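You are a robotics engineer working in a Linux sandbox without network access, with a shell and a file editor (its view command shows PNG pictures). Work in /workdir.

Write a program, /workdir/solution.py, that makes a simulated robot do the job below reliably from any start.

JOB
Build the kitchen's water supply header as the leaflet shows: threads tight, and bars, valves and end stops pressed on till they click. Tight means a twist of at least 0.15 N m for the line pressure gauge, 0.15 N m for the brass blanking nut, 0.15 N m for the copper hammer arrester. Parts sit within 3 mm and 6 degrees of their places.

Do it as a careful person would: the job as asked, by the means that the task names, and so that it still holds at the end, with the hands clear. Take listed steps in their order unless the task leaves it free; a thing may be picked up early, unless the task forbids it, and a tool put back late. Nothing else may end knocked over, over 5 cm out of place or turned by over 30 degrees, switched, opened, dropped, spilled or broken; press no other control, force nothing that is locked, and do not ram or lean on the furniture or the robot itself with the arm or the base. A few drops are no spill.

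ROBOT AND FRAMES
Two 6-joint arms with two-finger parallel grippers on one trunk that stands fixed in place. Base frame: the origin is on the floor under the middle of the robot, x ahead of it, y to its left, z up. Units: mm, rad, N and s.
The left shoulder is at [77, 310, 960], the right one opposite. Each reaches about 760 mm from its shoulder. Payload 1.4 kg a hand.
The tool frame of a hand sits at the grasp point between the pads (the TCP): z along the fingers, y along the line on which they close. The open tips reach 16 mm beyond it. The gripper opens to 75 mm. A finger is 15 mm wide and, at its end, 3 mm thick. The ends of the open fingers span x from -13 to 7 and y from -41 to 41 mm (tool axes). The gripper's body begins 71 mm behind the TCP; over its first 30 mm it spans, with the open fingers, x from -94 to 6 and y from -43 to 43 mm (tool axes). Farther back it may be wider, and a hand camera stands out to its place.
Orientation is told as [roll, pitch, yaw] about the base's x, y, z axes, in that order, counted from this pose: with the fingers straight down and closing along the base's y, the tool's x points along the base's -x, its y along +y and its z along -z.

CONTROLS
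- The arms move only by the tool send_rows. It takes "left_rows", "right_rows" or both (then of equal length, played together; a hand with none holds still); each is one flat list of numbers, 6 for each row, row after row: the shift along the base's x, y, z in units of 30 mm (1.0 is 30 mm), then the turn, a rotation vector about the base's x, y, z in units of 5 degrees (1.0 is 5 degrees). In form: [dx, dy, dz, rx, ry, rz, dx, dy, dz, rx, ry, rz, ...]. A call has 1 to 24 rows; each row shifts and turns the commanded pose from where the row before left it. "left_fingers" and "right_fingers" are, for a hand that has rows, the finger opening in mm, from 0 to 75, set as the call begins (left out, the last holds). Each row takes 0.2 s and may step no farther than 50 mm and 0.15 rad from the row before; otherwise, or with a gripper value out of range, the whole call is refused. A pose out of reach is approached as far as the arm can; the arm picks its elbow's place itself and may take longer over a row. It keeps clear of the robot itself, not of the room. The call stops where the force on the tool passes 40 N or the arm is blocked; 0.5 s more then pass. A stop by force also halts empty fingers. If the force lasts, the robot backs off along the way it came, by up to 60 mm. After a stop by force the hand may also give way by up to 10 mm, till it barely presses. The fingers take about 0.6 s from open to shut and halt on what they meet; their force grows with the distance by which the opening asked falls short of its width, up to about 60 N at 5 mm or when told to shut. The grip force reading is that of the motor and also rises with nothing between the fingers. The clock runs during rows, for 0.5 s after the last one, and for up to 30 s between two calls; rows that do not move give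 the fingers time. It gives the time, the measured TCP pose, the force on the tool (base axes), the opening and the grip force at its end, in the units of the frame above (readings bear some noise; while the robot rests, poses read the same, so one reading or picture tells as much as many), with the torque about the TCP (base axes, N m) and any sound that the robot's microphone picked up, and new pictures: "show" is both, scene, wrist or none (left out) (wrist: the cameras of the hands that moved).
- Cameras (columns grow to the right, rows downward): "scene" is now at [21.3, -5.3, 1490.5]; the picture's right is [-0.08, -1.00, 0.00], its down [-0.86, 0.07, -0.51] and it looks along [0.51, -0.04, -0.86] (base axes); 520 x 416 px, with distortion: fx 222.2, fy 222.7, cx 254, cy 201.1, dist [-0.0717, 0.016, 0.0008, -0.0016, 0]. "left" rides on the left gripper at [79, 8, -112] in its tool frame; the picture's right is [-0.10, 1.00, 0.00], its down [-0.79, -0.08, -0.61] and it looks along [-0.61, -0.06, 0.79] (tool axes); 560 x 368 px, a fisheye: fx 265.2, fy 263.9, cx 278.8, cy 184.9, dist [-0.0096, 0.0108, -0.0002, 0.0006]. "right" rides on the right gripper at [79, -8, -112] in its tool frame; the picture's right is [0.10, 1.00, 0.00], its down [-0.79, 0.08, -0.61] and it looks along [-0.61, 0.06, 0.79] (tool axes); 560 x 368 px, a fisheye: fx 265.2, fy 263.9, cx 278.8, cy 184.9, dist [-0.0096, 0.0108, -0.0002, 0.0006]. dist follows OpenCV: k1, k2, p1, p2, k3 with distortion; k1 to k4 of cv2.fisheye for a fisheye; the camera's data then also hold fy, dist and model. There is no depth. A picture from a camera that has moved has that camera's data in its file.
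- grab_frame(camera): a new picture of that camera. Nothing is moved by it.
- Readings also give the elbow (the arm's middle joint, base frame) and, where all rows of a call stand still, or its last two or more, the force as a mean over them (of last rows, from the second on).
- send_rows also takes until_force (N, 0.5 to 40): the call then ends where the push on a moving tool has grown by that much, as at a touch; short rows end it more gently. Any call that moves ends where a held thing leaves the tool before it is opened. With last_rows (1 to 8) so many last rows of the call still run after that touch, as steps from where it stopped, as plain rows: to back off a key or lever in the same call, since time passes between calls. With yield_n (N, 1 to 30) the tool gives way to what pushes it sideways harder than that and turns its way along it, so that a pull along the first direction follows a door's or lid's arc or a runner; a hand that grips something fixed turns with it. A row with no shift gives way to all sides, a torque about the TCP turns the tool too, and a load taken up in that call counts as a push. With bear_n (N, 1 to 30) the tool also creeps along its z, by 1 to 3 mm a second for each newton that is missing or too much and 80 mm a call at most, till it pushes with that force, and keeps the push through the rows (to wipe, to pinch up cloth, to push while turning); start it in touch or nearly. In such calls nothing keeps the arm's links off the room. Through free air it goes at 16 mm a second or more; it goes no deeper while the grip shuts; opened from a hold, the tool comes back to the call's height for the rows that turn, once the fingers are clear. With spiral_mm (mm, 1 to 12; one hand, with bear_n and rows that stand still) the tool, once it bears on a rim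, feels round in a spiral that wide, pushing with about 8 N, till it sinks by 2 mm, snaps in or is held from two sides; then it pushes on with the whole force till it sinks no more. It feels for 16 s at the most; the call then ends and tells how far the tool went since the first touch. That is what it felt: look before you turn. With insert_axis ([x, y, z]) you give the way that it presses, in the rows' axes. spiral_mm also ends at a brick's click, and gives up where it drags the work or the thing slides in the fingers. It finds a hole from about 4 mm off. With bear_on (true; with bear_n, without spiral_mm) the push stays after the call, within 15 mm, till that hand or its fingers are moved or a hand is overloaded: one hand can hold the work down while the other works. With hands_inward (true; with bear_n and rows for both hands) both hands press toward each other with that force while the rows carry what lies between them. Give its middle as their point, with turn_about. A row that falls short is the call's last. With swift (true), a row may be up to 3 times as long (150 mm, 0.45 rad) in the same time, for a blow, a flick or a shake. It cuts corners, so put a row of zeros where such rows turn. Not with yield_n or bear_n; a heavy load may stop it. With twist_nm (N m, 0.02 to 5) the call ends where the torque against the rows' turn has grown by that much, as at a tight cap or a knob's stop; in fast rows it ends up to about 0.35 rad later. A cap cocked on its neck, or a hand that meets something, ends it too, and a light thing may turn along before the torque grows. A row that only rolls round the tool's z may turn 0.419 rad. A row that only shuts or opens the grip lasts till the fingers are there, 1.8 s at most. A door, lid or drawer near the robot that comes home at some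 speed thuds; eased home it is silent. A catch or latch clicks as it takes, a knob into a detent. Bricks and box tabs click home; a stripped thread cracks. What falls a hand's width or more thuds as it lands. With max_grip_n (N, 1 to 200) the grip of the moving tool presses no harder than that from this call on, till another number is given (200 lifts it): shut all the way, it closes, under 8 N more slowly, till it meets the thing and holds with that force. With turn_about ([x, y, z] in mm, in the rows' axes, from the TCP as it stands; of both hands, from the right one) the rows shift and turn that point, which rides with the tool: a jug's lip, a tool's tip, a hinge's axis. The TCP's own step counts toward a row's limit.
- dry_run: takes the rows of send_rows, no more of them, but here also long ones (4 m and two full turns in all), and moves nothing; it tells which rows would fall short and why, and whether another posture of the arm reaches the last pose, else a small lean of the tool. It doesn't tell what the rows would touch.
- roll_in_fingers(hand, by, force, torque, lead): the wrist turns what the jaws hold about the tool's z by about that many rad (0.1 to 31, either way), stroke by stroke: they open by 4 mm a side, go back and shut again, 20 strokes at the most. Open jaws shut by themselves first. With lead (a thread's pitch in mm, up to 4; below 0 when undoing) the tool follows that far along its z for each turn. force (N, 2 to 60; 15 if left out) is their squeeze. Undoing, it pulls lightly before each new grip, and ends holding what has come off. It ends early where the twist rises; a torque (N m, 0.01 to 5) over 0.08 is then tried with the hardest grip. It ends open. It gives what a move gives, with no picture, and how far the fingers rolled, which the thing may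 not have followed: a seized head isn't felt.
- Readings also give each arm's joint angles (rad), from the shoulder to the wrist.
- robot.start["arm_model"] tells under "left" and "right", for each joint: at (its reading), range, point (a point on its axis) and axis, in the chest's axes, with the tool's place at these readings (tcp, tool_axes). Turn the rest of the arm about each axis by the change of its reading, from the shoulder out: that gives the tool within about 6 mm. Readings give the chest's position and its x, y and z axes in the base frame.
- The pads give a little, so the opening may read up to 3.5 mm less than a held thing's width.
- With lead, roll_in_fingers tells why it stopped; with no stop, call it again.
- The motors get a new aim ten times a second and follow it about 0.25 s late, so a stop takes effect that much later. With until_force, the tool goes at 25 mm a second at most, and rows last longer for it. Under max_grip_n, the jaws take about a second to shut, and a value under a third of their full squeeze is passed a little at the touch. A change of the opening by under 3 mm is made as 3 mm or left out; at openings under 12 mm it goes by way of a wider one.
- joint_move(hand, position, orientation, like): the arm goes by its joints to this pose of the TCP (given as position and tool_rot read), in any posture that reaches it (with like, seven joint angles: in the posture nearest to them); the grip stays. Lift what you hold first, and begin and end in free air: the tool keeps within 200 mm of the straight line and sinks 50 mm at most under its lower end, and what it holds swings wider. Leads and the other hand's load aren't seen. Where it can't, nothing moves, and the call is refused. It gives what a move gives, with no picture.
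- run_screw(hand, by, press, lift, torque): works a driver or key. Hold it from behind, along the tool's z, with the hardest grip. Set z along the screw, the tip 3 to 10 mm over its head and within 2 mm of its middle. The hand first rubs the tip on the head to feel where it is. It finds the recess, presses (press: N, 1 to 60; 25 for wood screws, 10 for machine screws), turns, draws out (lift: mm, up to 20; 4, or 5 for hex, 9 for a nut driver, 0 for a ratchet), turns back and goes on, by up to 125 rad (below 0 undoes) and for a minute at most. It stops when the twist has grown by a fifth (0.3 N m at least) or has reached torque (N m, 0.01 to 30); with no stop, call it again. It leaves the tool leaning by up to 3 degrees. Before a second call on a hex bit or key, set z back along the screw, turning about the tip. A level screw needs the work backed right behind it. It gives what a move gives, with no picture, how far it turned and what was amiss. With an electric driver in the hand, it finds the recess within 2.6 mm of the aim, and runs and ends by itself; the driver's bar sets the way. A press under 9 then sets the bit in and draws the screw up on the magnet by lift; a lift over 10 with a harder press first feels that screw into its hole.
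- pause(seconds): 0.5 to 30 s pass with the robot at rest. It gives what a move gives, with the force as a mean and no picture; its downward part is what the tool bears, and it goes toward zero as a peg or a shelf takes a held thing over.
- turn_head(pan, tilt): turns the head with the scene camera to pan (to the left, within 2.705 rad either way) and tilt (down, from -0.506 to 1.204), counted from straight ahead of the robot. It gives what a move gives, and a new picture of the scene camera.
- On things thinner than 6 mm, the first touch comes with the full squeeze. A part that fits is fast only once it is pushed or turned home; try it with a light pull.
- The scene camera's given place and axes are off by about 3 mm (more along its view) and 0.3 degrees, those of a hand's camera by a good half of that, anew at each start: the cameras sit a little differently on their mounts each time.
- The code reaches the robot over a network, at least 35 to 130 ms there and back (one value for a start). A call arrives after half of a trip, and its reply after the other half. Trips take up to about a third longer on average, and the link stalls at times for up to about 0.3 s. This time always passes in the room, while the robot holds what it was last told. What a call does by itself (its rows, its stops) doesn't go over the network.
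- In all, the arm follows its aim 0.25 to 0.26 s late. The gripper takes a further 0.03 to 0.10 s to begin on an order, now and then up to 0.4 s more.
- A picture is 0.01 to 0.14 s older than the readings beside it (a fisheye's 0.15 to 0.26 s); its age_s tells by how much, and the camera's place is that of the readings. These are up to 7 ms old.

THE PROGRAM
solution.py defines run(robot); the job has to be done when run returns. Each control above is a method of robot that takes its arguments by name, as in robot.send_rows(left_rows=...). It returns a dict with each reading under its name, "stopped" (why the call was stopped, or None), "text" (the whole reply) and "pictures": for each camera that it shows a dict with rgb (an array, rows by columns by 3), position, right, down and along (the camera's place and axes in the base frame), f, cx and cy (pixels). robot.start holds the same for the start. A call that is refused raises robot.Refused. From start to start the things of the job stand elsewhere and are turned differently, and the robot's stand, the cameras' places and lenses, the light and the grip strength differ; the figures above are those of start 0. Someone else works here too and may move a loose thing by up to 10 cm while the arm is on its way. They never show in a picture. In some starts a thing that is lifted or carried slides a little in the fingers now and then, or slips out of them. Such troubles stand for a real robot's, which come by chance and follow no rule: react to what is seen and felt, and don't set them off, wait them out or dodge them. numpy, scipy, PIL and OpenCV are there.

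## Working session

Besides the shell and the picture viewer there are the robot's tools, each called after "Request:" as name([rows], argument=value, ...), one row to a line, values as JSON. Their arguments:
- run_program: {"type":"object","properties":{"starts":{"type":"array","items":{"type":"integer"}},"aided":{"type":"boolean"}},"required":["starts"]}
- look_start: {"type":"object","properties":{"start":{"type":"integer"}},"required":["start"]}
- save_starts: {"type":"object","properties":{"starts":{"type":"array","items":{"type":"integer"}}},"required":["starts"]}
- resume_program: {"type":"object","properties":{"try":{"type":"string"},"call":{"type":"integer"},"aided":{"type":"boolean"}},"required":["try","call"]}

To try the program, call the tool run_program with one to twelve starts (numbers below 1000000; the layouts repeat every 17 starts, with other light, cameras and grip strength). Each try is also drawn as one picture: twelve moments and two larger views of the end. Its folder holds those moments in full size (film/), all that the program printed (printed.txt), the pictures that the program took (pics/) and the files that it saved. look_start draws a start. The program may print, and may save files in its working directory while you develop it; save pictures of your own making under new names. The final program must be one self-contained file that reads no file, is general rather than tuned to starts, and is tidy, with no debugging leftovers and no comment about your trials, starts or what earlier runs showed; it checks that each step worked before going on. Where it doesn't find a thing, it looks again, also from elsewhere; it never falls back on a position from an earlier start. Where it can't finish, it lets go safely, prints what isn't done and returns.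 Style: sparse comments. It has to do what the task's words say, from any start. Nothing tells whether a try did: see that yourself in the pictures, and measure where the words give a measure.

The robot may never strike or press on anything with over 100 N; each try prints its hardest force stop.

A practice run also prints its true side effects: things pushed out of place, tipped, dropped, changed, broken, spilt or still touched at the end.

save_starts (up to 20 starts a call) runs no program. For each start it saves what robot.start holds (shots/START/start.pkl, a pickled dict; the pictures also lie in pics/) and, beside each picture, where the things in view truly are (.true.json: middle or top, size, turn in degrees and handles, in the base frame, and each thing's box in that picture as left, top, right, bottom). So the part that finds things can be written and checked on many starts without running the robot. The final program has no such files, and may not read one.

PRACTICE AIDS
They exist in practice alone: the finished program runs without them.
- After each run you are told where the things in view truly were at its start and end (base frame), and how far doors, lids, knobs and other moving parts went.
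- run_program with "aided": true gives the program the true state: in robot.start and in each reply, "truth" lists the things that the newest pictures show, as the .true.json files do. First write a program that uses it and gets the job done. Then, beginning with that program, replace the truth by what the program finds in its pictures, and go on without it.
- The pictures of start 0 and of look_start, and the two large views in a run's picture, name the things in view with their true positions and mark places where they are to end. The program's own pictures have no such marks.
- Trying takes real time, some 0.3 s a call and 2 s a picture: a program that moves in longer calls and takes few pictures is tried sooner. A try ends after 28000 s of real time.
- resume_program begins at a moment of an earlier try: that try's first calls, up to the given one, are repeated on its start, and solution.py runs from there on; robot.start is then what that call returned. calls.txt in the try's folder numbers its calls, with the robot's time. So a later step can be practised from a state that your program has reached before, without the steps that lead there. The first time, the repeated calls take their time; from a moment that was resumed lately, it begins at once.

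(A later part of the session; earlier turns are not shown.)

```bash
cd /workdir; cat src/a_base.py src/b_shapes.py
```

```text
import copy
import itertools

import cv2
import numpy as np
from numpy.linalg import norm
from scipy.spatial import ConvexHull
from scipy.spatial.transform import Rotation

DEG = np.pi / 180
EX, EY, EZ = np.eye(3)
FINGERS_DOWN = np.diag([-1.0, 1.0, -1.0])


# ---------------------------------------------------------------- geometry

def unit(v):
    v = np.asarray(v, float)
    return v / (norm(v, axis=-1, keepdims=True) + 1e-12)


def cross(a, b):
    a, b = np.asarray(a, float), np.asarray(b, float)
    return a[..., [1, 2, 0]] * b[..., [2, 0, 1]] - a[..., [2, 0, 1]] * b[..., [1, 2, 0]]


def skew(v):
    return np.array([[0, -v[2], v[1]], [v[2], 0, -v[0]], [-v[1], v[0], 0.0]])


def rot(w):
    return cv2.Rodrigues(np.array(w, float))[0]


def rotvec(R):
    return Rotation.from_matrix(R).as_rotvec()


def pose(p=(0, 0, 0), R=None):
    T = np.eye(4)
    T[:3, 3] = p
    if R is not None:
        T[:3, :3] = R
    return T


def inverse(T):
    return pose(-T[:3, :3].T @ T[:3, 3], T[:3, :3].T)


def apply(T, points):
    return np.asarray(points, float) @ T[:3, :3].T + T[:3, 3]


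def carried(poses, points):
    return points @ np.swapaxes(poses[..., :3, :3], -1, -2) + poses[..., None, :3, 3]


def nudged(T, step):
    return pose(T[:3, 3] + step[:3], rot(step[3:]) @ T[:3, :3])


def shifted(T, shift):
    return pose(T[:3, 3] + shift, T[:3, :3])


def difference(A, B):
    return np.r_[A[:3, 3] - B[:3, 3], rotvec(A[:3, :3] @ B[:3, :3].T)]


def lever(arm):
    """Carries a small shift and turn over to a point that lies `arm` away."""
    M = np.eye(6)
    M[:3, 3:] = -skew(arm)
    return M


def both(R):
    return np.kron(np.eye(2), R)


def upright(p, yaw=0.0):
    return pose(p, rot(EZ * yaw))


def heading(v):
    return np.arctan2(v[1], v[0])


def wrap(angle, period=2 * np.pi):
    return (angle + period / 2) % period - period / 2


def angle_between(a, b):
    return np.arctan2(norm(cross(a, b)), np.dot(a, b))


def turn_onto(a, b):
    return rot(unit(cross(a, b)) * angle_between(a, b))


def tool_pose(p, yaw, tilt):
    return pose(p, rot(EZ * yaw) @ rot(-EY * tilt) @ FINGERS_DOWN)


def nearest_rotation(M):
    u, _, v = np.linalg.svd(np.array(M, float))
    return u @ v


class Lens:
    def __init__(self, picture):
        self.f = np.array([picture["f"], picture.get("fy", picture["f"])])
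        self.c = np.array([picture["cx"], picture["cy"]])
        self.k = np.r_[picture.get("dist", []), np.zeros(5)]
        self.fisheye = picture.get("model") == "fisheye"

    def project(self, X):
        k = self.k
        if self.fisheye:
            r = np.hypot(X[..., 0], X[..., 1]) + 1e-9
            t = np.arctan2(r, X[..., 2])
            s = t * t
            t = t * (1 + s * (k[0] + s * (k[1] + s * (k[2] + s * k[3]))))
            return X[..., :2] * (t / r)[..., None] * self.f + self.c
        z = np.maximum(X[..., 2], 1e-3)
        x, y = np.clip(X[..., 0] / z, -2, 2), np.clip(X[..., 1] / z, -2, 2)
        s = x * x + y * y
        g = 1 + s * (k[0] + s * (k[1] + s * k[4]))
        return np.stack([x * g + 2 * k[2] * x * y + k[3] * (s + 2 * x * x),
                         y * g + 2 * k[3] * x * y + k[2] * (s + 2 * y * y)], -1) * self.f + self.c

    def rays(self, uv):
        m = (uv - self.c) / self.f
        for _ in range(8):
            if self.fisheye:
                t = norm(m, axis=-1, keepdims=True) + 1e-9
                X = np.concatenate([m * np.sin(t) / t, np.cos(t)], -1)
            else:
                X = np.concatenate([m, np.ones_like(m[..., :1])], -1)
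            m = m + (uv - self.project(X)) / self.f
        return unit(X)

    def slopes(self, X):
        return np.stack([self.project(X + 0.05 * e) - self.project(X - 0.05 * e) for e in np.eye(3)], -1) * 10


def camera_pose(picture):
    axes = np.array([picture["right"], picture["down"], picture["along"]], float).T
    return pose(picture["position"], nearest_rotation(axes))


class Chain:
    """Kinematics of one arm: a swivel, three parallel hinges, the wrist's yaw and its roll."""

    JOINTS = [0, 1, 3, 4, 5, 6]
    SQUARE = np.array([0, 90, 90, 0, 90, 0]) * DEG
    LINK_WEIGHTS = np.array([11.8, 9.8, 3.9, 3.9, 6.9])

    def __init__(self, start, side):
        model = start["arm_model"][side]
        chest = np.array(start["chest position"], float)
        self.zero = self.start_q = np.array(model["at"])[self.JOINTS]
        self.low, self.high = np.array(model["range"])[self.JOINTS].T
        self.points = np.array(model["point"])[self.JOINTS] + chest
        self.axes = unit(np.array(model["axis"])[self.JOINTS])
        self.tool = self.start_tool = pose(model["tcp"] + chest, nearest_rotation(np.array(model["tool_axes"]).T))
        tool, J, p = self.forward(self.SQUARE)
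        p[:, 1], p[5, 0] = p[0, 1], p[3, 0]
        self.zero, self.points, self.axes = self.SQUARE, p, np.round(J[3:].T)
        self.tool = pose([tool[0, 3], p[0, 1], tool[2, 3]], FINGERS_DOWN)

    def forward(self, q):
        """The tool's pose, its slopes against the joints and the joints' places, for one set of angles or many."""
        angles, K = (q - self.zero)[..., None, None], cross(np.eye(3), self.axes[:, None])
        M = np.zeros(q.shape + (4, 4)) + np.eye(4)
        M[..., :3, :3] += np.sin(angles) * K + (1 - np.cos(angles)) * (K @ K)
        M[..., :3, 3] = self.points - (M[..., :3, :3] @ self.points[..., None])[..., 0]
        for i in range(1, 6):
            M[..., i, :, :] = M[..., i - 1, :, :] @ M[..., i, :, :]
        points = (M[..., :3, :3] @ self.points[..., None])[..., 0] + M[..., :3, 3]
        axes = (M[..., :3, :3] @ self.axes[..., None])[..., 0]
        T = M[..., 5, :, :] @ self.tool
        return T, np.swapaxes(np.concatenate([cross(axes, T[..., None, :3, 3] - points), axes], -1), -1, -2), points

    def gravity(self, q):
        T, J, p = self.forward(q)
        centres = np.vstack([(p[1:4] + p[2:5]) / 2, p[5], apply(T, [-35, 0, -95])])
        moments = cross(centres[None] - p[:, None], -EZ) * self.LINK_WEIGHTS[None, :, None] / 1000
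        return np.triu(np.einsum("ijk,ki->ij", moments, J[3:]), -1).sum(1)

    def solve(self, T):
        """Joint angles for one tool pose or many; the elbow is straight where a pose is too far off."""
        p = self.points
        R = T[..., :3, :3] @ FINGERS_DOWN
        wrist = T[..., :3, 3] + R @ ([p[3, 0], p[3, 1], p[4, 2]] - self.tool[:3, 3]) - p[0]
        swivel = np.arctan2(wrist[..., 1], wrist[..., 0])
        c, s = np.cos(swivel)[..., None], np.sin(swivel)[..., None]
        ahead, aside = c * R[..., 0, :] + s * R[..., 1, :], c * R[..., 1, :] - s * R[..., 0, :]
        pitch = np.arctan2(ahead[..., 2], R[..., 2, 2])
        shoulder, upper, fore, neck = (p[i, 0] - p[j, 0] - 1j * (p[i, 2] - p[j, 2]) for i, j in ((1, 0), (2, 1), (3, 2), (4, 3)))
        span = norm(wrist[..., :2], axis=-1) - 1j * wrist[..., 2] - shoulder - 1j * neck.imag * np.exp(1j * pitch)
        elbow = np.arccos(np.clip((abs(span) ** 2 - abs(upper) ** 2 - abs(fore) ** 2) / (2 * abs(upper * fore)), -1, 1))
        second = elbow - np.angle(fore / upper)
        first = np.angle(span / (upper + fore * np.exp(1j * second)))
        turns = [swivel, first, second, wrap(pitch - first - second),
                 -np.arcsin(np.clip(aside[..., 2], -1, 1)), np.arctan2(aside[..., 0], aside[..., 1])]
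        return self.SQUARE + np.stack(turns, -1) * self.axes.sum(1)
# ---------------------------------------------------------------- shapes of the things

ROW = 50
BENCH_HEIGHT, BODY_HEIGHT = 740, 885
PORTS = (-90, -30, 30, 90)
FITTINGS = {"red": ("valve", "valve", "nut", "arrester"), "blue": ("valve", "valve", "valve", "gauge")}
PAINTS = {
    "red": (165, 42, 38), "blue": (42, 76, 160), "green": (62, 80, 62), "wood": (175, 148, 112),
    "black": (36, 35, 36), "brass": (160, 115, 42), "copper": (150, 75, 35), "white": (205, 203, 200),
    "red bore": (70, 14, 12), "blue bore": (14, 26, 70), "grey": (130, 130, 125), "bench": (155, 122, 85),
    "brass bore": (80, 55, 22),
}
PAINT = {name: i for i, name in enumerate(PAINTS)}
METAL = np.isin(list(PAINTS), ["brass", "copper", "grey", "brass bore"])
ALONG_X = pose(R=rot(EY * np.pi / 2))
RING = np.array([rot(EZ * i * np.pi / 10)[:, 0] for i in range(20)])
CLUSTER = np.vstack([np.zeros(3), RING[::5]])


def colour_features(rgb):
    r, g, b = np.moveaxis(np.log(np.asarray(rgb, np.float32) + 14), -1, 0)
    return np.stack([r - g, b - g, 0.15 * (r + g + b)], -1)


TINTS = colour_features(list(PAINTS.values()))


class Shape:
    """Convex solids, with points on their edges and on the axes of their round faces."""

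    def __init__(self):
        self.solids, self.edges, self.barrels, self.parts, self.balls, self.marks = [], [], [], [], [], []

    def solid(self, corners, paint):
        planes = ConvexHull(corners).equations
        planes = planes[np.unique(np.round(planes, 3), axis=0, return_index=True)[1]]
        middle = (corners.min(0) + corners.max(0)) / 2
        self.solids.append((planes, PAINT[paint], middle, norm(corners - middle, axis=1).max()))
        self.parts.append(corners)

    def line(self, a, b, spacing=3.0):
        a, b = np.array(a, float), np.array(b, float)
        length = norm(b - a)
        if length > 3.5:
            count = int(np.clip(length / spacing - 0.2, 1, 24))
            self.edges += [np.r_[a + (b - a) * (i + 1) / (count + 1), unit(b - a)] for i in range(count)]

    def prism(self, outline, z0, z1, paint, inset=1.0):
        low, high = (np.c_[outline * k, np.full(len(outline), z)] for k, z in ((1, z0), (inset, z1)))
        self.solid(np.vstack([low, high]), paint)
        for i in range(len(outline)):
            self.line(high[i - 1], high[i])
            self.line(low[i], high[i])
            if z1 - z0 > 3:
                self.line(low[i - 1], low[i])

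    def box(self, x, y, z, paint):
        self.prism(np.array([[x[0], y[0]], [x[1], y[0]], [x[1], y[1]], [x[0], y[1]]], float), *z, paint)

    def hexagon(self, flats, z0, z1, paint, inset=1.0):
        a = (np.arange(6) + 0.5) * np.pi / 3
        self.prism(np.c_[np.cos(a), np.sin(a)] * flats / np.sqrt(3), z0, z1, paint, inset)

    def lathe(self, profile, paint, frame=np.eye(4), rims=None):
        self.solid(apply(frame, np.vstack([RING * r + EZ * z for z, r in profile])), paint)
        for i in range(len(profile)) if rims is None else rims:
            z, r = profile[i]
            self.edges += list(np.c_[apply(frame, RING * r + EZ * z), cross(EZ, RING) @ frame[:3, :3].T])
        for (z0, r0), (z1, r1) in zip(profile, profile[1:]):
            if r0 == r1 and z1 - z0 > 3:
                count = int(np.clip((z1 - z0) / 3 - 0.2, 1, 20))
                self.barrels += [np.r_[apply(frame, EZ * z), frame[:3, 2], r0]
                                 for z in np.linspace(z0, z1, count + 2)[1:-1]]

    def mark(self, paints, points):
        """Points at which a picture from above shows one of these paints."""
        self.marks += [([PAINT[paint] for paint in paints.split()], point) for point in points]

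    def done(self):
        self.edges, self.barrels = np.reshape(self.edges, (-1, 6)), np.reshape(self.barrels, (-1, 7))
        self.corners = np.vstack(self.parts)
        self.skin = self.edges[np.unique(np.round(self.edges[:, :3] / 6), axis=0, return_index=True)[1], :3]
        self.middle = (self.corners.min(0) + self.corners.max(0)) / 2
        self.reach = norm(self.corners - self.middle, axis=1).max()
        return self

    def outline(self, eye):
        centre, axis, radius = self.barrels[:, :3], self.barrels[:, 3:6], self.barrels[:, 6:]
        toward = eye - centre
        toward -= axis * (toward * axis).sum(1, keepdims=True)
        sine = np.minimum(radius / (norm(toward, axis=1, keepdims=True) + 1e-9), 1)
        front, side = unit(toward) * sine * radius, cross(axis, unit(toward)) * np.sqrt(1 - sine ** 2) * radius
        edges = [self.edges, np.c_[centre + front + side, axis], np.c_[centre + front - side, axis]]
        for centre, radius in self.balls:
            sine, facing = min(radius / norm(eye - centre), 1), turn_onto(EZ, eye - centre)
            rim = (RING * np.sqrt(1 - sine ** 2) + EZ * sine) * radius
            edges.append(np.c_[centre + rim @ facing.T, cross(EZ, RING) @ facing.T])
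        edges = np.vstack(edges)
        return edges[:, :3], edges[:, 3:]

    def cast(self, eye, rays):
        depth, paint = np.full(len(rays), np.inf), np.full(len(rays), -1)
        for planes, colour, middle, reach in self.solids:
            toward = middle - eye
            near = np.flatnonzero(rays @ toward > np.sqrt(max(toward @ toward - reach ** 2, 0)) - 1e-6
                                  if toward @ toward > reach ** 2 else np.ones(len(rays)))
            if len(near):
                closing = rays[near] @ planes[:, :3].T
                t = -(planes[:, :3] @ eye + planes[:, 3]) / np.where(closing == 0, 1e-12, closing)
                enter, leave = np.where(closing < 0, t, 0).max(1), np.where(closing >= 0, t, np.inf).min(1)
                hit = (enter < leave) & (enter < depth[near])
                depth[near[hit]], paint[near[hit]] = enter[hit], colour
        return depth, paint

    def distance(self, points):
        return np.min([(points @ planes[:, :3].T + planes[:, 3]).max(-1) for planes, *_ in self.solids], 0)


def board_shape():
    s = Shape()
    s.box((-104.2, 104.2), (-170.2, 170.2), (-16, 0), "wood")
    for x, paint in ((ROW, "red"), (-ROW, "blue")):
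        s.box((x - 9.8, x + 9.8), (-100, 100), (0, 0.2), paint)
        s.mark(paint, [(x, y, 0) for y in (0, -92, -45, 45, 92)])
        for end in (1, -1):
            for wall in (1, -1):
                s.box((x + wall * 14.8, x + wall * 18.9), (end * 112.6, end * 130), (0, 29.5), "black")
            s.box((x - 14.8, x + 14.8), (end * 112.6, end * 136.8), (0, 7.1), "black")
            s.box((x - 18.2, x + 18.2), (end * 136.8, end * 139.5), (0, 12.1), "black")
    return s.done()


def bar_shape(paint):
    s = Shape()
    s.box((-134.7, 134.7), (-13.4, 13.4), (0, 27.7), paint)
    s.lathe([(-156.5, 7.1), (-134.7, 7.1)], "brass", shifted(ALONG_X, EZ * 13.9))
    for x, fitting in zip(PORTS, FITTINGS[paint]):
        if fitting == "valve":
            s.lathe([(27.7, 7.8), (44.1, 7.8), (45.6, 6.3)], "copper", pose(EX * x), rims=(0, 2))
        else:
            s.lathe([(27.7, 7.5), (39.2, 7.5)], "brass", pose(EX * x))
    s.mark(paint, [(x, 0, 20) for x in (0, -120, -60, 60, 120)])
    s.mark("brass", [(-146, 0, 14)])
    return s.done()


def valve_shape(paint):
    s = Shape()
    s.lathe([(0, 13), (58, 13)], paint)
    s.lathe([(1.5, 13.1), (6, 13.1)], "brass", rims=(1,))
    s.lathe([(52, 13.1), (56.5, 13.1)], "brass", rims=(0,))
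    s.lathe([(-0.1, 7.8), (0, 7.8)], paint + " bore", rims=(0,))
    s.lathe([(58, 7.8), (58.1, 7.8)], paint + " bore", rims=(1,))
    s.lathe([(12, 3.5), (18.4, 3.5)], "brass", shifted(ALONG_X, EZ * 29), rims=())
    s.box((18.4, 25), (-3.3, 3.3), (13.8, 44.3), "black")
    s.mark(paint, [(0, y, z) for y in (0, -7, 7) for z in (29, 13, 45)])
    return s.done()


def pipe_shape(paint):
    s = Shape()
    s.lathe([(0, 7.7), (75, 7.7)], paint)
    s.lathe([(22, 7.8), (24.3, 7.8)], "black")
    s.lathe([(-0.1, 5.5), (0, 5.5)], paint + " bore", rims=(0,))
    s.lathe([(75, 5.5), (75.1, 5.5)], paint + " bore", rims=(1,))
    s.mark(paint, [(0, 0, z) for z in (37, 10, 52, 67)])
    return s.done()


def stop_shape():
    s = Shape()
    s.lathe([(0, 12.25), (3.9, 12.25)], "grey", rims=(0,))
    s.lathe([(3.9, 12.3), (22.8, 12.3), (26, 9.5)], "brass")
    s.lathe([(-0.1, 7.7), (0, 7.7)], "brass bore", rims=(0,))
    s.mark("brass", CLUSTER * 7 + EZ * 15)
    return s.done()


def nut_shape():
    s = Shape()
    s.hexagon(25.15, 0, 21, "brass")
    s.hexagon(25.15, 21, 22.9, "brass", inset=0.87)
    s.lathe([(-0.1, 7.7), (0, 7.7)], "brass bore", rims=(0,))
    s.mark("brass", CLUSTER * 7 + EZ * 13)
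    return s.done()


def gauge_shape():
    s = Shape()
    s.hexagon(25.1, 0, 14.1, "brass")
    s.lathe([(14.1, 6.8), (27.4, 6.8)], "brass", rims=())
    s.lathe([(27.4, 24.65), (48.1, 24.65)], "black")
    s.lathe([(48.1, 22.25), (48.3, 22.25)], "white", rims=(1,))
    s.mark("white black", CLUSTER * 14 + EZ * 40)
    s.mark("brass white", [(0, 0, 7)])
    return s.done()


def arrester_shape():
    s = Shape()
    s.hexagon(25.1, 0, 14.75, "brass")
    dome = [(91.5 + 12.33 * np.sin(a), 12.33 * np.cos(a)) for a in np.radians([0, 25, 50, 75])]
    s.lathe([(14.75, 12.33)] + dome, "copper", rims=(0,))
    s.balls.append((EZ * 91.5, 12.33))
    s.mark("copper", [(0, 0, z) for z in (52, 30, 72, 92)])
    return s.done()


def tray_shape(racked):
    s = Shape()
    s.box((-140, 140), (-90, 90), (-9.2, 0), "green")
    if racked:
        s.box((-134.8, 134.8), (51.2, 84.8), (0, 19), "wood")
    for x in np.linspace(-112, 112, 5) if racked else (-84, 0, 84):
        s.lathe([(0, 6.1), (9.4, 6.1)], "wood", pose([x, 2 if racked else -2, 0]), rims=(1,))
    s.mark("green", itertools.product((-28, -130, -84, 28, 84, 130), (30, -30, -45), [0]))
    return s.done()


SHAPES = dict(bar=bar_shape, valve=valve_shape, pipe=pipe_shape, stop=stop_shape, nut=nut_shape,
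              gauge=gauge_shape, arrester=arrester_shape)


def hand_shape(gap):
    """The hand with some room to spare, for what it hides in a picture."""
    s = Shape()
    for side in (1, -1):
        y = gap / 2
        tip = [[x, y + t, 18] for x in (8.5, -6) for t in (-0.8, 3.5)]
        root = [[x, y + t, z] for x in (10, -80) for t in (-0.8, 30) for z in (-50, -72)]
        s.solid(np.array(tip + root) * [1, side, 1], "black")
    s.solid(np.array(list(itertools.product((12, -94), (-50, 50), (-62, -160)))), "black")
    return s.done()
```

```bash
cd /workdir; cat src/c_world.py
```

```text
# ---------------------------------------------------------------- seeing

def spd_inverse(M):
    scale = 1 / np.sqrt(np.diag(M))
    scale = scale[:, None] * scale[None]
    return np.linalg.inv(M * scale) * scale


def spread(mm, degrees):
    return np.diag(np.r_[np.broadcast_to(mm, 3), np.broadcast_to(degrees, 3) * DEG] ** 2)


def sample(image, uv):
    flat = uv.reshape(-1, uv.shape[-2], 2).astype(np.float32)
    out = cv2.remap(image, flat, None, cv2.INTER_LINEAR, borderMode=cv2.BORDER_REPLICATE)
    return out.reshape(uv.shape[:-1] + (-1,))


class Angles:
    """Six uncertain joint angles."""

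    def __init__(self, value=np.zeros(6)):
        self.value = value

    def move(self, step):
        self.value = self.value + step


class Frame:
    """An uncertain pose."""

    def __init__(self, T):
        self.value = T

    def move(self, step):
        self.value = nudged(self.value, step)


class Stance:
    """An arm at rest: its readings, and how the true joints differ from them."""

    def __init__(self, arm, q, gap, slack):
        self.arm, self.q, self.gap, self.slack = arm, q, gap, slack
        self.known = None

    def carry(self, frame):
        """Pose of a frame that rides on the tool, and its slopes against each unknown."""
        q = self.q + self.arm.offsets.value + self.slack.value
        if self.known is None or (self.known[0] != q).any():
            self.known = (q, *self.arm.chain.forward(q))
        _, tool, J, _ = self.known
        base = self.arm.base.value
        tool = base @ shifted(tool, -self.arm.chain.points[0])
        T = tool @ frame.value
        J = lever(T[:3, 3] - tool[:3, 3]) @ both(base[:3, :3]) @ J
        return T, [(self.arm.offsets, J), (self.slack, J), (frame, both(tool[:3, :3])),
                   (self.arm.base, lever(T[:3, 3] - base[:3, 3]))]

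    def tool(self):
        return self.carry(Frame(np.eye(4)))[0]


class Thing:
    def __init__(self, kind, colour, shape, frame=None, holder=None):
        self.kind, self.colour, self.shape, self.frame, self.holder = kind, colour, shape, frame, holder
        self.name = f"{colour} {kind}".strip()

    @property
    def T(self):
        return self.holder.stance.carry(self.frame)[0] if self.holder else self.frame.value

    @property
    def p(self):
        return self.T[:3, 3]


class Shot:
    def __init__(self, picture, mount, arm, stances):
        self.lens, self.mount, self.arm, self.stances = Lens(picture), mount, arm, stances
        self.rgb = np.ascontiguousarray(np.asarray(picture["rgb"], np.uint8)[..., :3])
        self.blurs = {}

    def camera(self):
        if self.arm:
            return self.stances[self.arm].carry(self.mount)
        return self.mount.value, [(self.mount, np.eye(6))]

    def relative(self, frame, holder):
        """Pose of a frame as the camera sees it, and its slopes against each unknown."""
        C, camera_slopes = self.camera()
        T, slopes = self.stances[holder].carry(frame) if holder else (frame.value, [(frame, np.eye(6))])
        turn = both(C[:3, :3].T)
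        back = -turn @ lever(T[:3, 3] - C[:3, 3])
        return inverse(C) @ T, [(u, turn @ J) for u, J in slopes] + [(u, back @ J) for u, J in camera_slopes]

    def tints(self, uv, blur):
        if blur not in self.blurs:
            smooth = cv2.GaussianBlur(colour_features(self.rgb), (0, 0), blur)
            self.blurs[blur] = np.clip(smooth * 48 + 128.5, 0, 255).astype(np.uint8)
        return (sample(self.blurs[blur], uv).astype(np.float32) - 128) / 48

    def shows(self, uv, margin=4):
        size = np.array(self.rgb.shape[1::-1])
        inside = ((uv > margin) & (uv < size - 1 - margin)).all(-1)
        return inside & (norm(uv - size / 2, axis=-1) < 0.51 * size[0]) if self.lens.fisheye else inside


class Outline:
    """The edges of a thing that a shot should show, with the paints on their two sides."""

    def __init__(self, shot, thing, scenery, reach=1.5):
        self.shot, self.thing = shot, thing
        self.T, self.slopes = shot.relative(thing.frame, thing.holder)
        points, along = thing.shape.outline(inverse(self.T)[:3, 3])
        X = apply(self.T, points)
        uv = shot.lens.project(X)
        keep = shot.shows(uv) & (X[:, 2] > 5)
        X, uv, along = X[keep], uv[keep], along[keep] @ self.T[:3, :3].T
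        optics = shot.lens.slopes(X)
        along = np.einsum("nij,nj->ni", optics, along)
        normal = unit(along) @ np.array([[0, 1], [-1, 0]])
        rays = np.vstack([unit(X), shot.lens.rays(np.vstack([uv - reach * normal, uv + reach * normal]))])
        own, paint = self.cast(thing.shape, self.T, rays)
        depth, clear = own.copy(), np.ones(len(rays), bool)
        far = np.tile(norm(X, axis=1), 3)
        toward = unit(apply(self.T, thing.shape.middle))
        cone = np.arccos(np.clip(rays @ toward, -1, 1)).max(initial=0)
        for other, shape, T in scenery:
            middle = apply(T, shape.middle)
            if other is thing or (norm(middle) > shape.reach and
                                  angle_between(middle, toward) > cone + np.arcsin(shape.reach / norm(middle))):
                continue
            t, colour = self.cast(shape, T, rays)
            paint, depth = np.where(t < depth, colour, paint), np.minimum(t, depth)
            clear &= t > far - 2.5
        paint = np.where(paint < 0, PAINT["bench"], paint).reshape(3, -1)
        mine = (np.isfinite(own) & (own <= depth)).reshape(3, -1)
        free = (own > far - 1.2).reshape(3, -1)[0] & (mine[1] | mine[2])
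        telling = (paint[1] != paint[2]) | METAL[paint[1]]
        keep = free & telling & clear.reshape(3, -1).all(0) & (norm(along, axis=1) * far[:len(X)] > 0.15 * shot.lens.f[0])
        cells = np.c_[np.floor(uv / 2), np.floor(wrap(np.arctan2(*normal.T), np.pi) / 0.8)]
        first = np.flatnonzero(keep)[np.unique(cells[keep], axis=0, return_index=True)[1]]
        self.X, self.uv, self.normal, self.paints = X[first], uv[first], normal[first], paint[1:, first]
        self.outward = (mine[1] * 1.0 - mine[2])[first]
        self.contrast = TINTS[self.paints[1]] - TINTS[self.paints[0]]
        self.shiny = METAL[self.paints].any(0)
        self.optics = np.concatenate([optics[first], cross((self.X - self.T[:3, 3])[:, None], optics[first])], 2)
        self.J = np.einsum("ni,nij->nj", self.normal, self.optics)

    @staticmethod
    def cast(shape, T, rays):
        return shape.cast(inverse(T)[:3, 3], rays @ T[:3, :3])

    def agreement(self, step):
        """How well colour steps across the edges match the expected ones, from 0 to 1."""
        want, size = norm(self.contrast, axis=1) + 1e-6, norm(step, axis=-1) + 1e-6
        along = (step * self.contrast).sum(-1) / want
        match = np.clip(2.5 * along / (want + 0.15), 0, 1) * np.clip(2 * along / size - 0.6, 0, 1)
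        return np.maximum(match, np.where(self.shiny, 0.45, 0.08) * np.clip(size / 0.3, 0, 1))

    def scores(self, twists, width):
        pick = self.uv + np.einsum("nij,kj->kni", self.optics, twists)
        after, before = (self.shot.tints(pick + k * width * self.normal, 0.45 * width) for k in (1, -1))
        return self.agreement(after - before)

    def blackness(self):
        """How far the shot bears out the edges of black parts; below zero where it shows none."""
        side = (self.paints[1] == PAINT["black"]) * 1.0 - (self.paints[0] == PAINT["black"])
        if not side.any():
            return 0.0
        off = self.shot.tints(self.uv + 2.5 * side[:, None] * self.normal, 0.45 * 2.5) - TINTS[PAINT["black"]]
        dark = np.clip((0.55 - norm(np.maximum(off, [-9, -9, 0]), axis=1)) / 0.2, 0, 1)
        return (self.scores(np.zeros((1, 6)), 2.5)[0] * dark - 0.3) @ abs(side)

    def find_edges(self, span):
        offsets = np.arange(-span - 2, span + 2.01, 0.5)
        line = self.uv + offsets[:, None, None] * self.normal
        aside = self.normal[:, ::-1] * [1, -1]
        rgb = sum(sample(self.shot.rgb, line + k * aside).astype(np.float32) for k in (-1, 0, 1)) / 3
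        rgb = cv2.GaussianBlur(rgb, (1, 5), sigmaX=0, sigmaY=1.0)
        sharp, tint = norm(rgb[2:] - rgb[:-2], axis=2), colour_features(rgb)
        before, here, after = sharp[2:-4], sharp[3:-3], sharp[4:-2]
        weight = self.agreement(tint[7:-1] - tint[1:-7]) * (here > before) * (here >= after) * np.clip(here / 6, 0, 1)
        weight *= np.sqrt(here / (cv2.dilate(here, np.ones((9, 1), np.uint8)) + 1e-6))
        place = offsets[4:-4, None] + 0.25 * (before - after) / np.minimum(before - 2 * here + after, -1e-6)
        best = np.argsort(-weight, axis=0)[:3]
        self.found, self.weight = np.take_along_axis(place, best, 0), np.take_along_axis(weight, best, 0)

    def pull(self, twist, doubt):
        """Normal equations for the thing's pose, from the edges found near the outline after this twist."""
        variance = 0.3 ** 2 + doubt
        off = self.found - self.J @ twist
        likely = self.weight * np.exp(-0.5 * off ** 2 / (variance + 0.35 ** 2))
        share = likely / (likely.sum(0) + 0.12)
        self.held = share.sum(0)
        off = (share * off).sum(0) / (self.held + 1e-9)
        w = self.held / variance
        # Blur widens a whole outline and shading shifts it; such errors don't average out along it.
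        A = np.c_[self.J, 0.35 * self.outward, 0.12 * self.normal, off]
        M = A.T @ (A * w[:, None])
        M = M - M[:, 6:9] @ np.linalg.solve(M[6:9, 6:9] + np.eye(3), M[6:9])
        return M[:6, :6], M[:6, 9]


class Sighting:
    def __init__(self, outline, twist):
        self.shot, self.thing = outline.shot, outline.thing
        self.frame, self.holder = self.thing.frame, self.thing.holder
        self.T = nudged(outline.T, twist)
        self.H, self.g = outline.pull(twist, 0)
        self.count, self.held = len(outline.uv), outline.held.sum()


def quality(sightings):
    return sum(s.held for s in sightings) / (sum(s.count for s in sightings) + 4)


class World:
    """A joint estimate of the arms' errors, the cameras' mounts and the poses of all things."""

    def __init__(self):
        self.unknowns, self.things, self.sightings = [], [], []
        self.info, self.away, self.covariance = np.zeros((0, 0)), np.zeros(0), None
        self.random = np.random.default_rng(0)

    def rows(self, unknowns):
        return np.concatenate([6 * self.unknowns.index(u) + np.arange(6) for u in unknowns])

    def add(self, unknown, noise, links=()):
        """Takes in an unknown that is a sum of linked ones and of this noise."""
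        self.unknowns.append(unknown)
        self.info, self.away = np.pad(self.info, (0, 6)), np.pad(self.away, (0, 6))
        rows = self.rows([unknown] + [u for u, _ in links])
        A = np.hstack([np.eye(6)] + [-M for _, M in links])
        np.add.at(self.info, np.ix_(rows, rows), A.T @ spd_inverse(noise) @ A)
        self.away[-6:] = -A @ self.away[rows]
        self.covariance = None
        return unknown

    def normal_equations(self):
        H, g = self.info.copy(), -self.info @ self.away
        for s in self.sightings:
            T, slopes = s.shot.relative(s.frame, s.holder)
            rows, G = self.rows([u for u, _ in slopes]), np.hstack([J for _, J in slopes])
            np.add.at(H, np.ix_(rows, rows), G.T @ s.H @ G)
            np.add.at(g, rows, G.T @ (s.g - s.H @ difference(T, s.T)))
        return H, g

    def relax(self, rounds=2):
        for _ in range(rounds):
            H, g = self.normal_equations()
            self.covariance = spd_inverse(H)
            step = self.covariance @ g
            self.away = self.away + step
            for unknown, part in zip(self.unknowns, step.reshape(-1, 6)):
                unknown.move(part)

    def doubt(self, unknowns):
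        if self.covariance is None:
            self.covariance = spd_inverse(self.normal_equations()[0])
        rows = self.rows(unknowns)
        return self.covariance[np.ix_(rows, rows)]

    def settle(self, needed):
        """Folds the sightings into the estimate and forgets the unknowns that are no longer needed."""
        needed = [u for u in self.unknowns if u in needed]
        self.covariance = self.doubt(needed)
        self.unknowns, self.sightings = needed, []
        self.info, self.away = spd_inverse(self.covariance), np.zeros(6 * len(needed))

    def scenery(self, shot, also=()):
        to_camera = inverse(shot.camera()[0])
        items = [(t, t.shape, shot.relative(t.frame, t.holder)[0]) for t in dict.fromkeys([*self.things, *also])]
        return items + [(None, stance.arm.cover(stance.gap), to_camera @ stance.tool()) for stance in shot.stances.values()]

    def outlines(self, shots, things, reach=1.5, least=5):
        found = []
        for shot in shots:
            scenery = self.scenery(shot, things)
            for thing, shape, T in scenery:
                middle = apply(T, shape.middle)
                if thing in things and (norm(middle) < 2 * shape.reach or middle[2] > 0 and shot.shows(
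                        shot.lens.project(middle), -shot.lens.f[0] * shape.reach / norm(middle))):
                    outline = Outline(shot, thing, scenery, reach)
                    if len(outline.uv) >= least:
                        found.append(outline)
        return found

    @staticmethod
    def gains(outline, unknowns):
        G = np.zeros((6, len(unknowns), 6))
        for u, J in outline.slopes:
            G[:, unknowns.index(u)] += J
        return G.reshape(6, -1)

    def match(self, shots, things, widths=(), rounds=2):
        """Fits the things' outlines to the shots, after a search at these blurs. Leaves the estimate as it was."""
        unknowns = list(dict.fromkeys(u for s in shots for t in things for u, _ in s.relative(t.frame, t.holder)[1]))
        values = [u.value for u in unknowns]
        covariance = self.doubt(unknowns)
        info, moved, sightings = spd_inverse(covariance), np.zeros(len(covariance)), []

        def advance(step):
            moved[:] += step
            for u, part in zip(unknowns, step.reshape(-1, 6)):
                u.move(part)

        for width in widths:
            outlines = self.outlines(shots, things, min(width, 2.0))
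            if outlines:
                step, covariance = self.search(outlines, unknowns, covariance, info, moved, width)
                advance(step)
        for turn in range(rounds):
            outlines = self.outlines(shots, things)
            gains = [self.gains(o, unknowns) for o in outlines]
            doubts = [np.minimum(np.einsum("ni,ij,nj->n", o.J, G @ covariance @ G.T, o.J), 9 / 9 ** turn)
                      for o, G in zip(outlines, gains)]
            for o, doubt in zip(outlines, doubts):
                o.find_edges(np.clip(np.ceil(2.5 * np.sqrt(doubt.max())), 3, 7))
            step = np.zeros(len(moved))
            for cooling in (1, 1, 0.4, 0.15, 0.05, 0, 0)[3 * (turn > 0):]:
                H, g = info.copy(), -info @ (moved + step)
                for o, G, doubt in zip(outlines, gains, doubts):
                    own_H, own_g = o.pull(G @ step, cooling * doubt)
                    H, g = H + G.T @ own_H @ G, g + G.T @ own_g
                step += spd_inverse(H) @ g
            sightings = [Sighting(o, G @ step) for o, G in zip(outlines, gains)]
            advance(step)
        for u, value in zip(unknowns, values):
            u.value = value
        return sightings

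    def search(self, outlines, unknowns, covariance, info, moved, width):
        """Tries many poses within the doubt, and narrows it around the best."""
        gains = [self.gains(o, unknowns) for o in outlines]
        root = np.linalg.cholesky(covariance)
        seen = sum(root.T @ G.T @ o.J.T @ o.J @ G @ root for o, G in zip(outlines, gains))
        count = sum(len(o.uv) for o in outlines)
        sizes, ways = np.linalg.eigh(seen / count)
        sizes, ways = np.sqrt(np.maximum(sizes, 1e-9)) / width, root @ ways
        wide = sizes > 0.25
        best, scale = np.zeros(wide.sum()), np.ones(wide.sum())
        for tries in (int(np.clip(60 * np.prod(1 + 2 * sizes[wide]), 100, 4000)), 200) if wide.any() else ():
            z = best + self.random.normal(size=(tries, len(best))) * scale * (np.arange(tries) > 0)[:, None]
            steps = z @ ways[:, wide].T
            score = sum(o.scores(steps @ G.T, width).sum(1) for o, G in zip(outlines, gains)) / count
            score -= 0.004 * np.einsum("ki,ki->k", (moved + steps) @ info, moved + steps)
            best, scale = z[score.argmax()], np.minimum(1, 0.5 / sizes[wide])
        narrow = ways * np.minimum(1, 0.7 / sizes)
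        return ways[:, wide] @ best, narrow @ narrow.T

    def accept(self, sightings):
        self.sightings += sightings
        self.relax()
```

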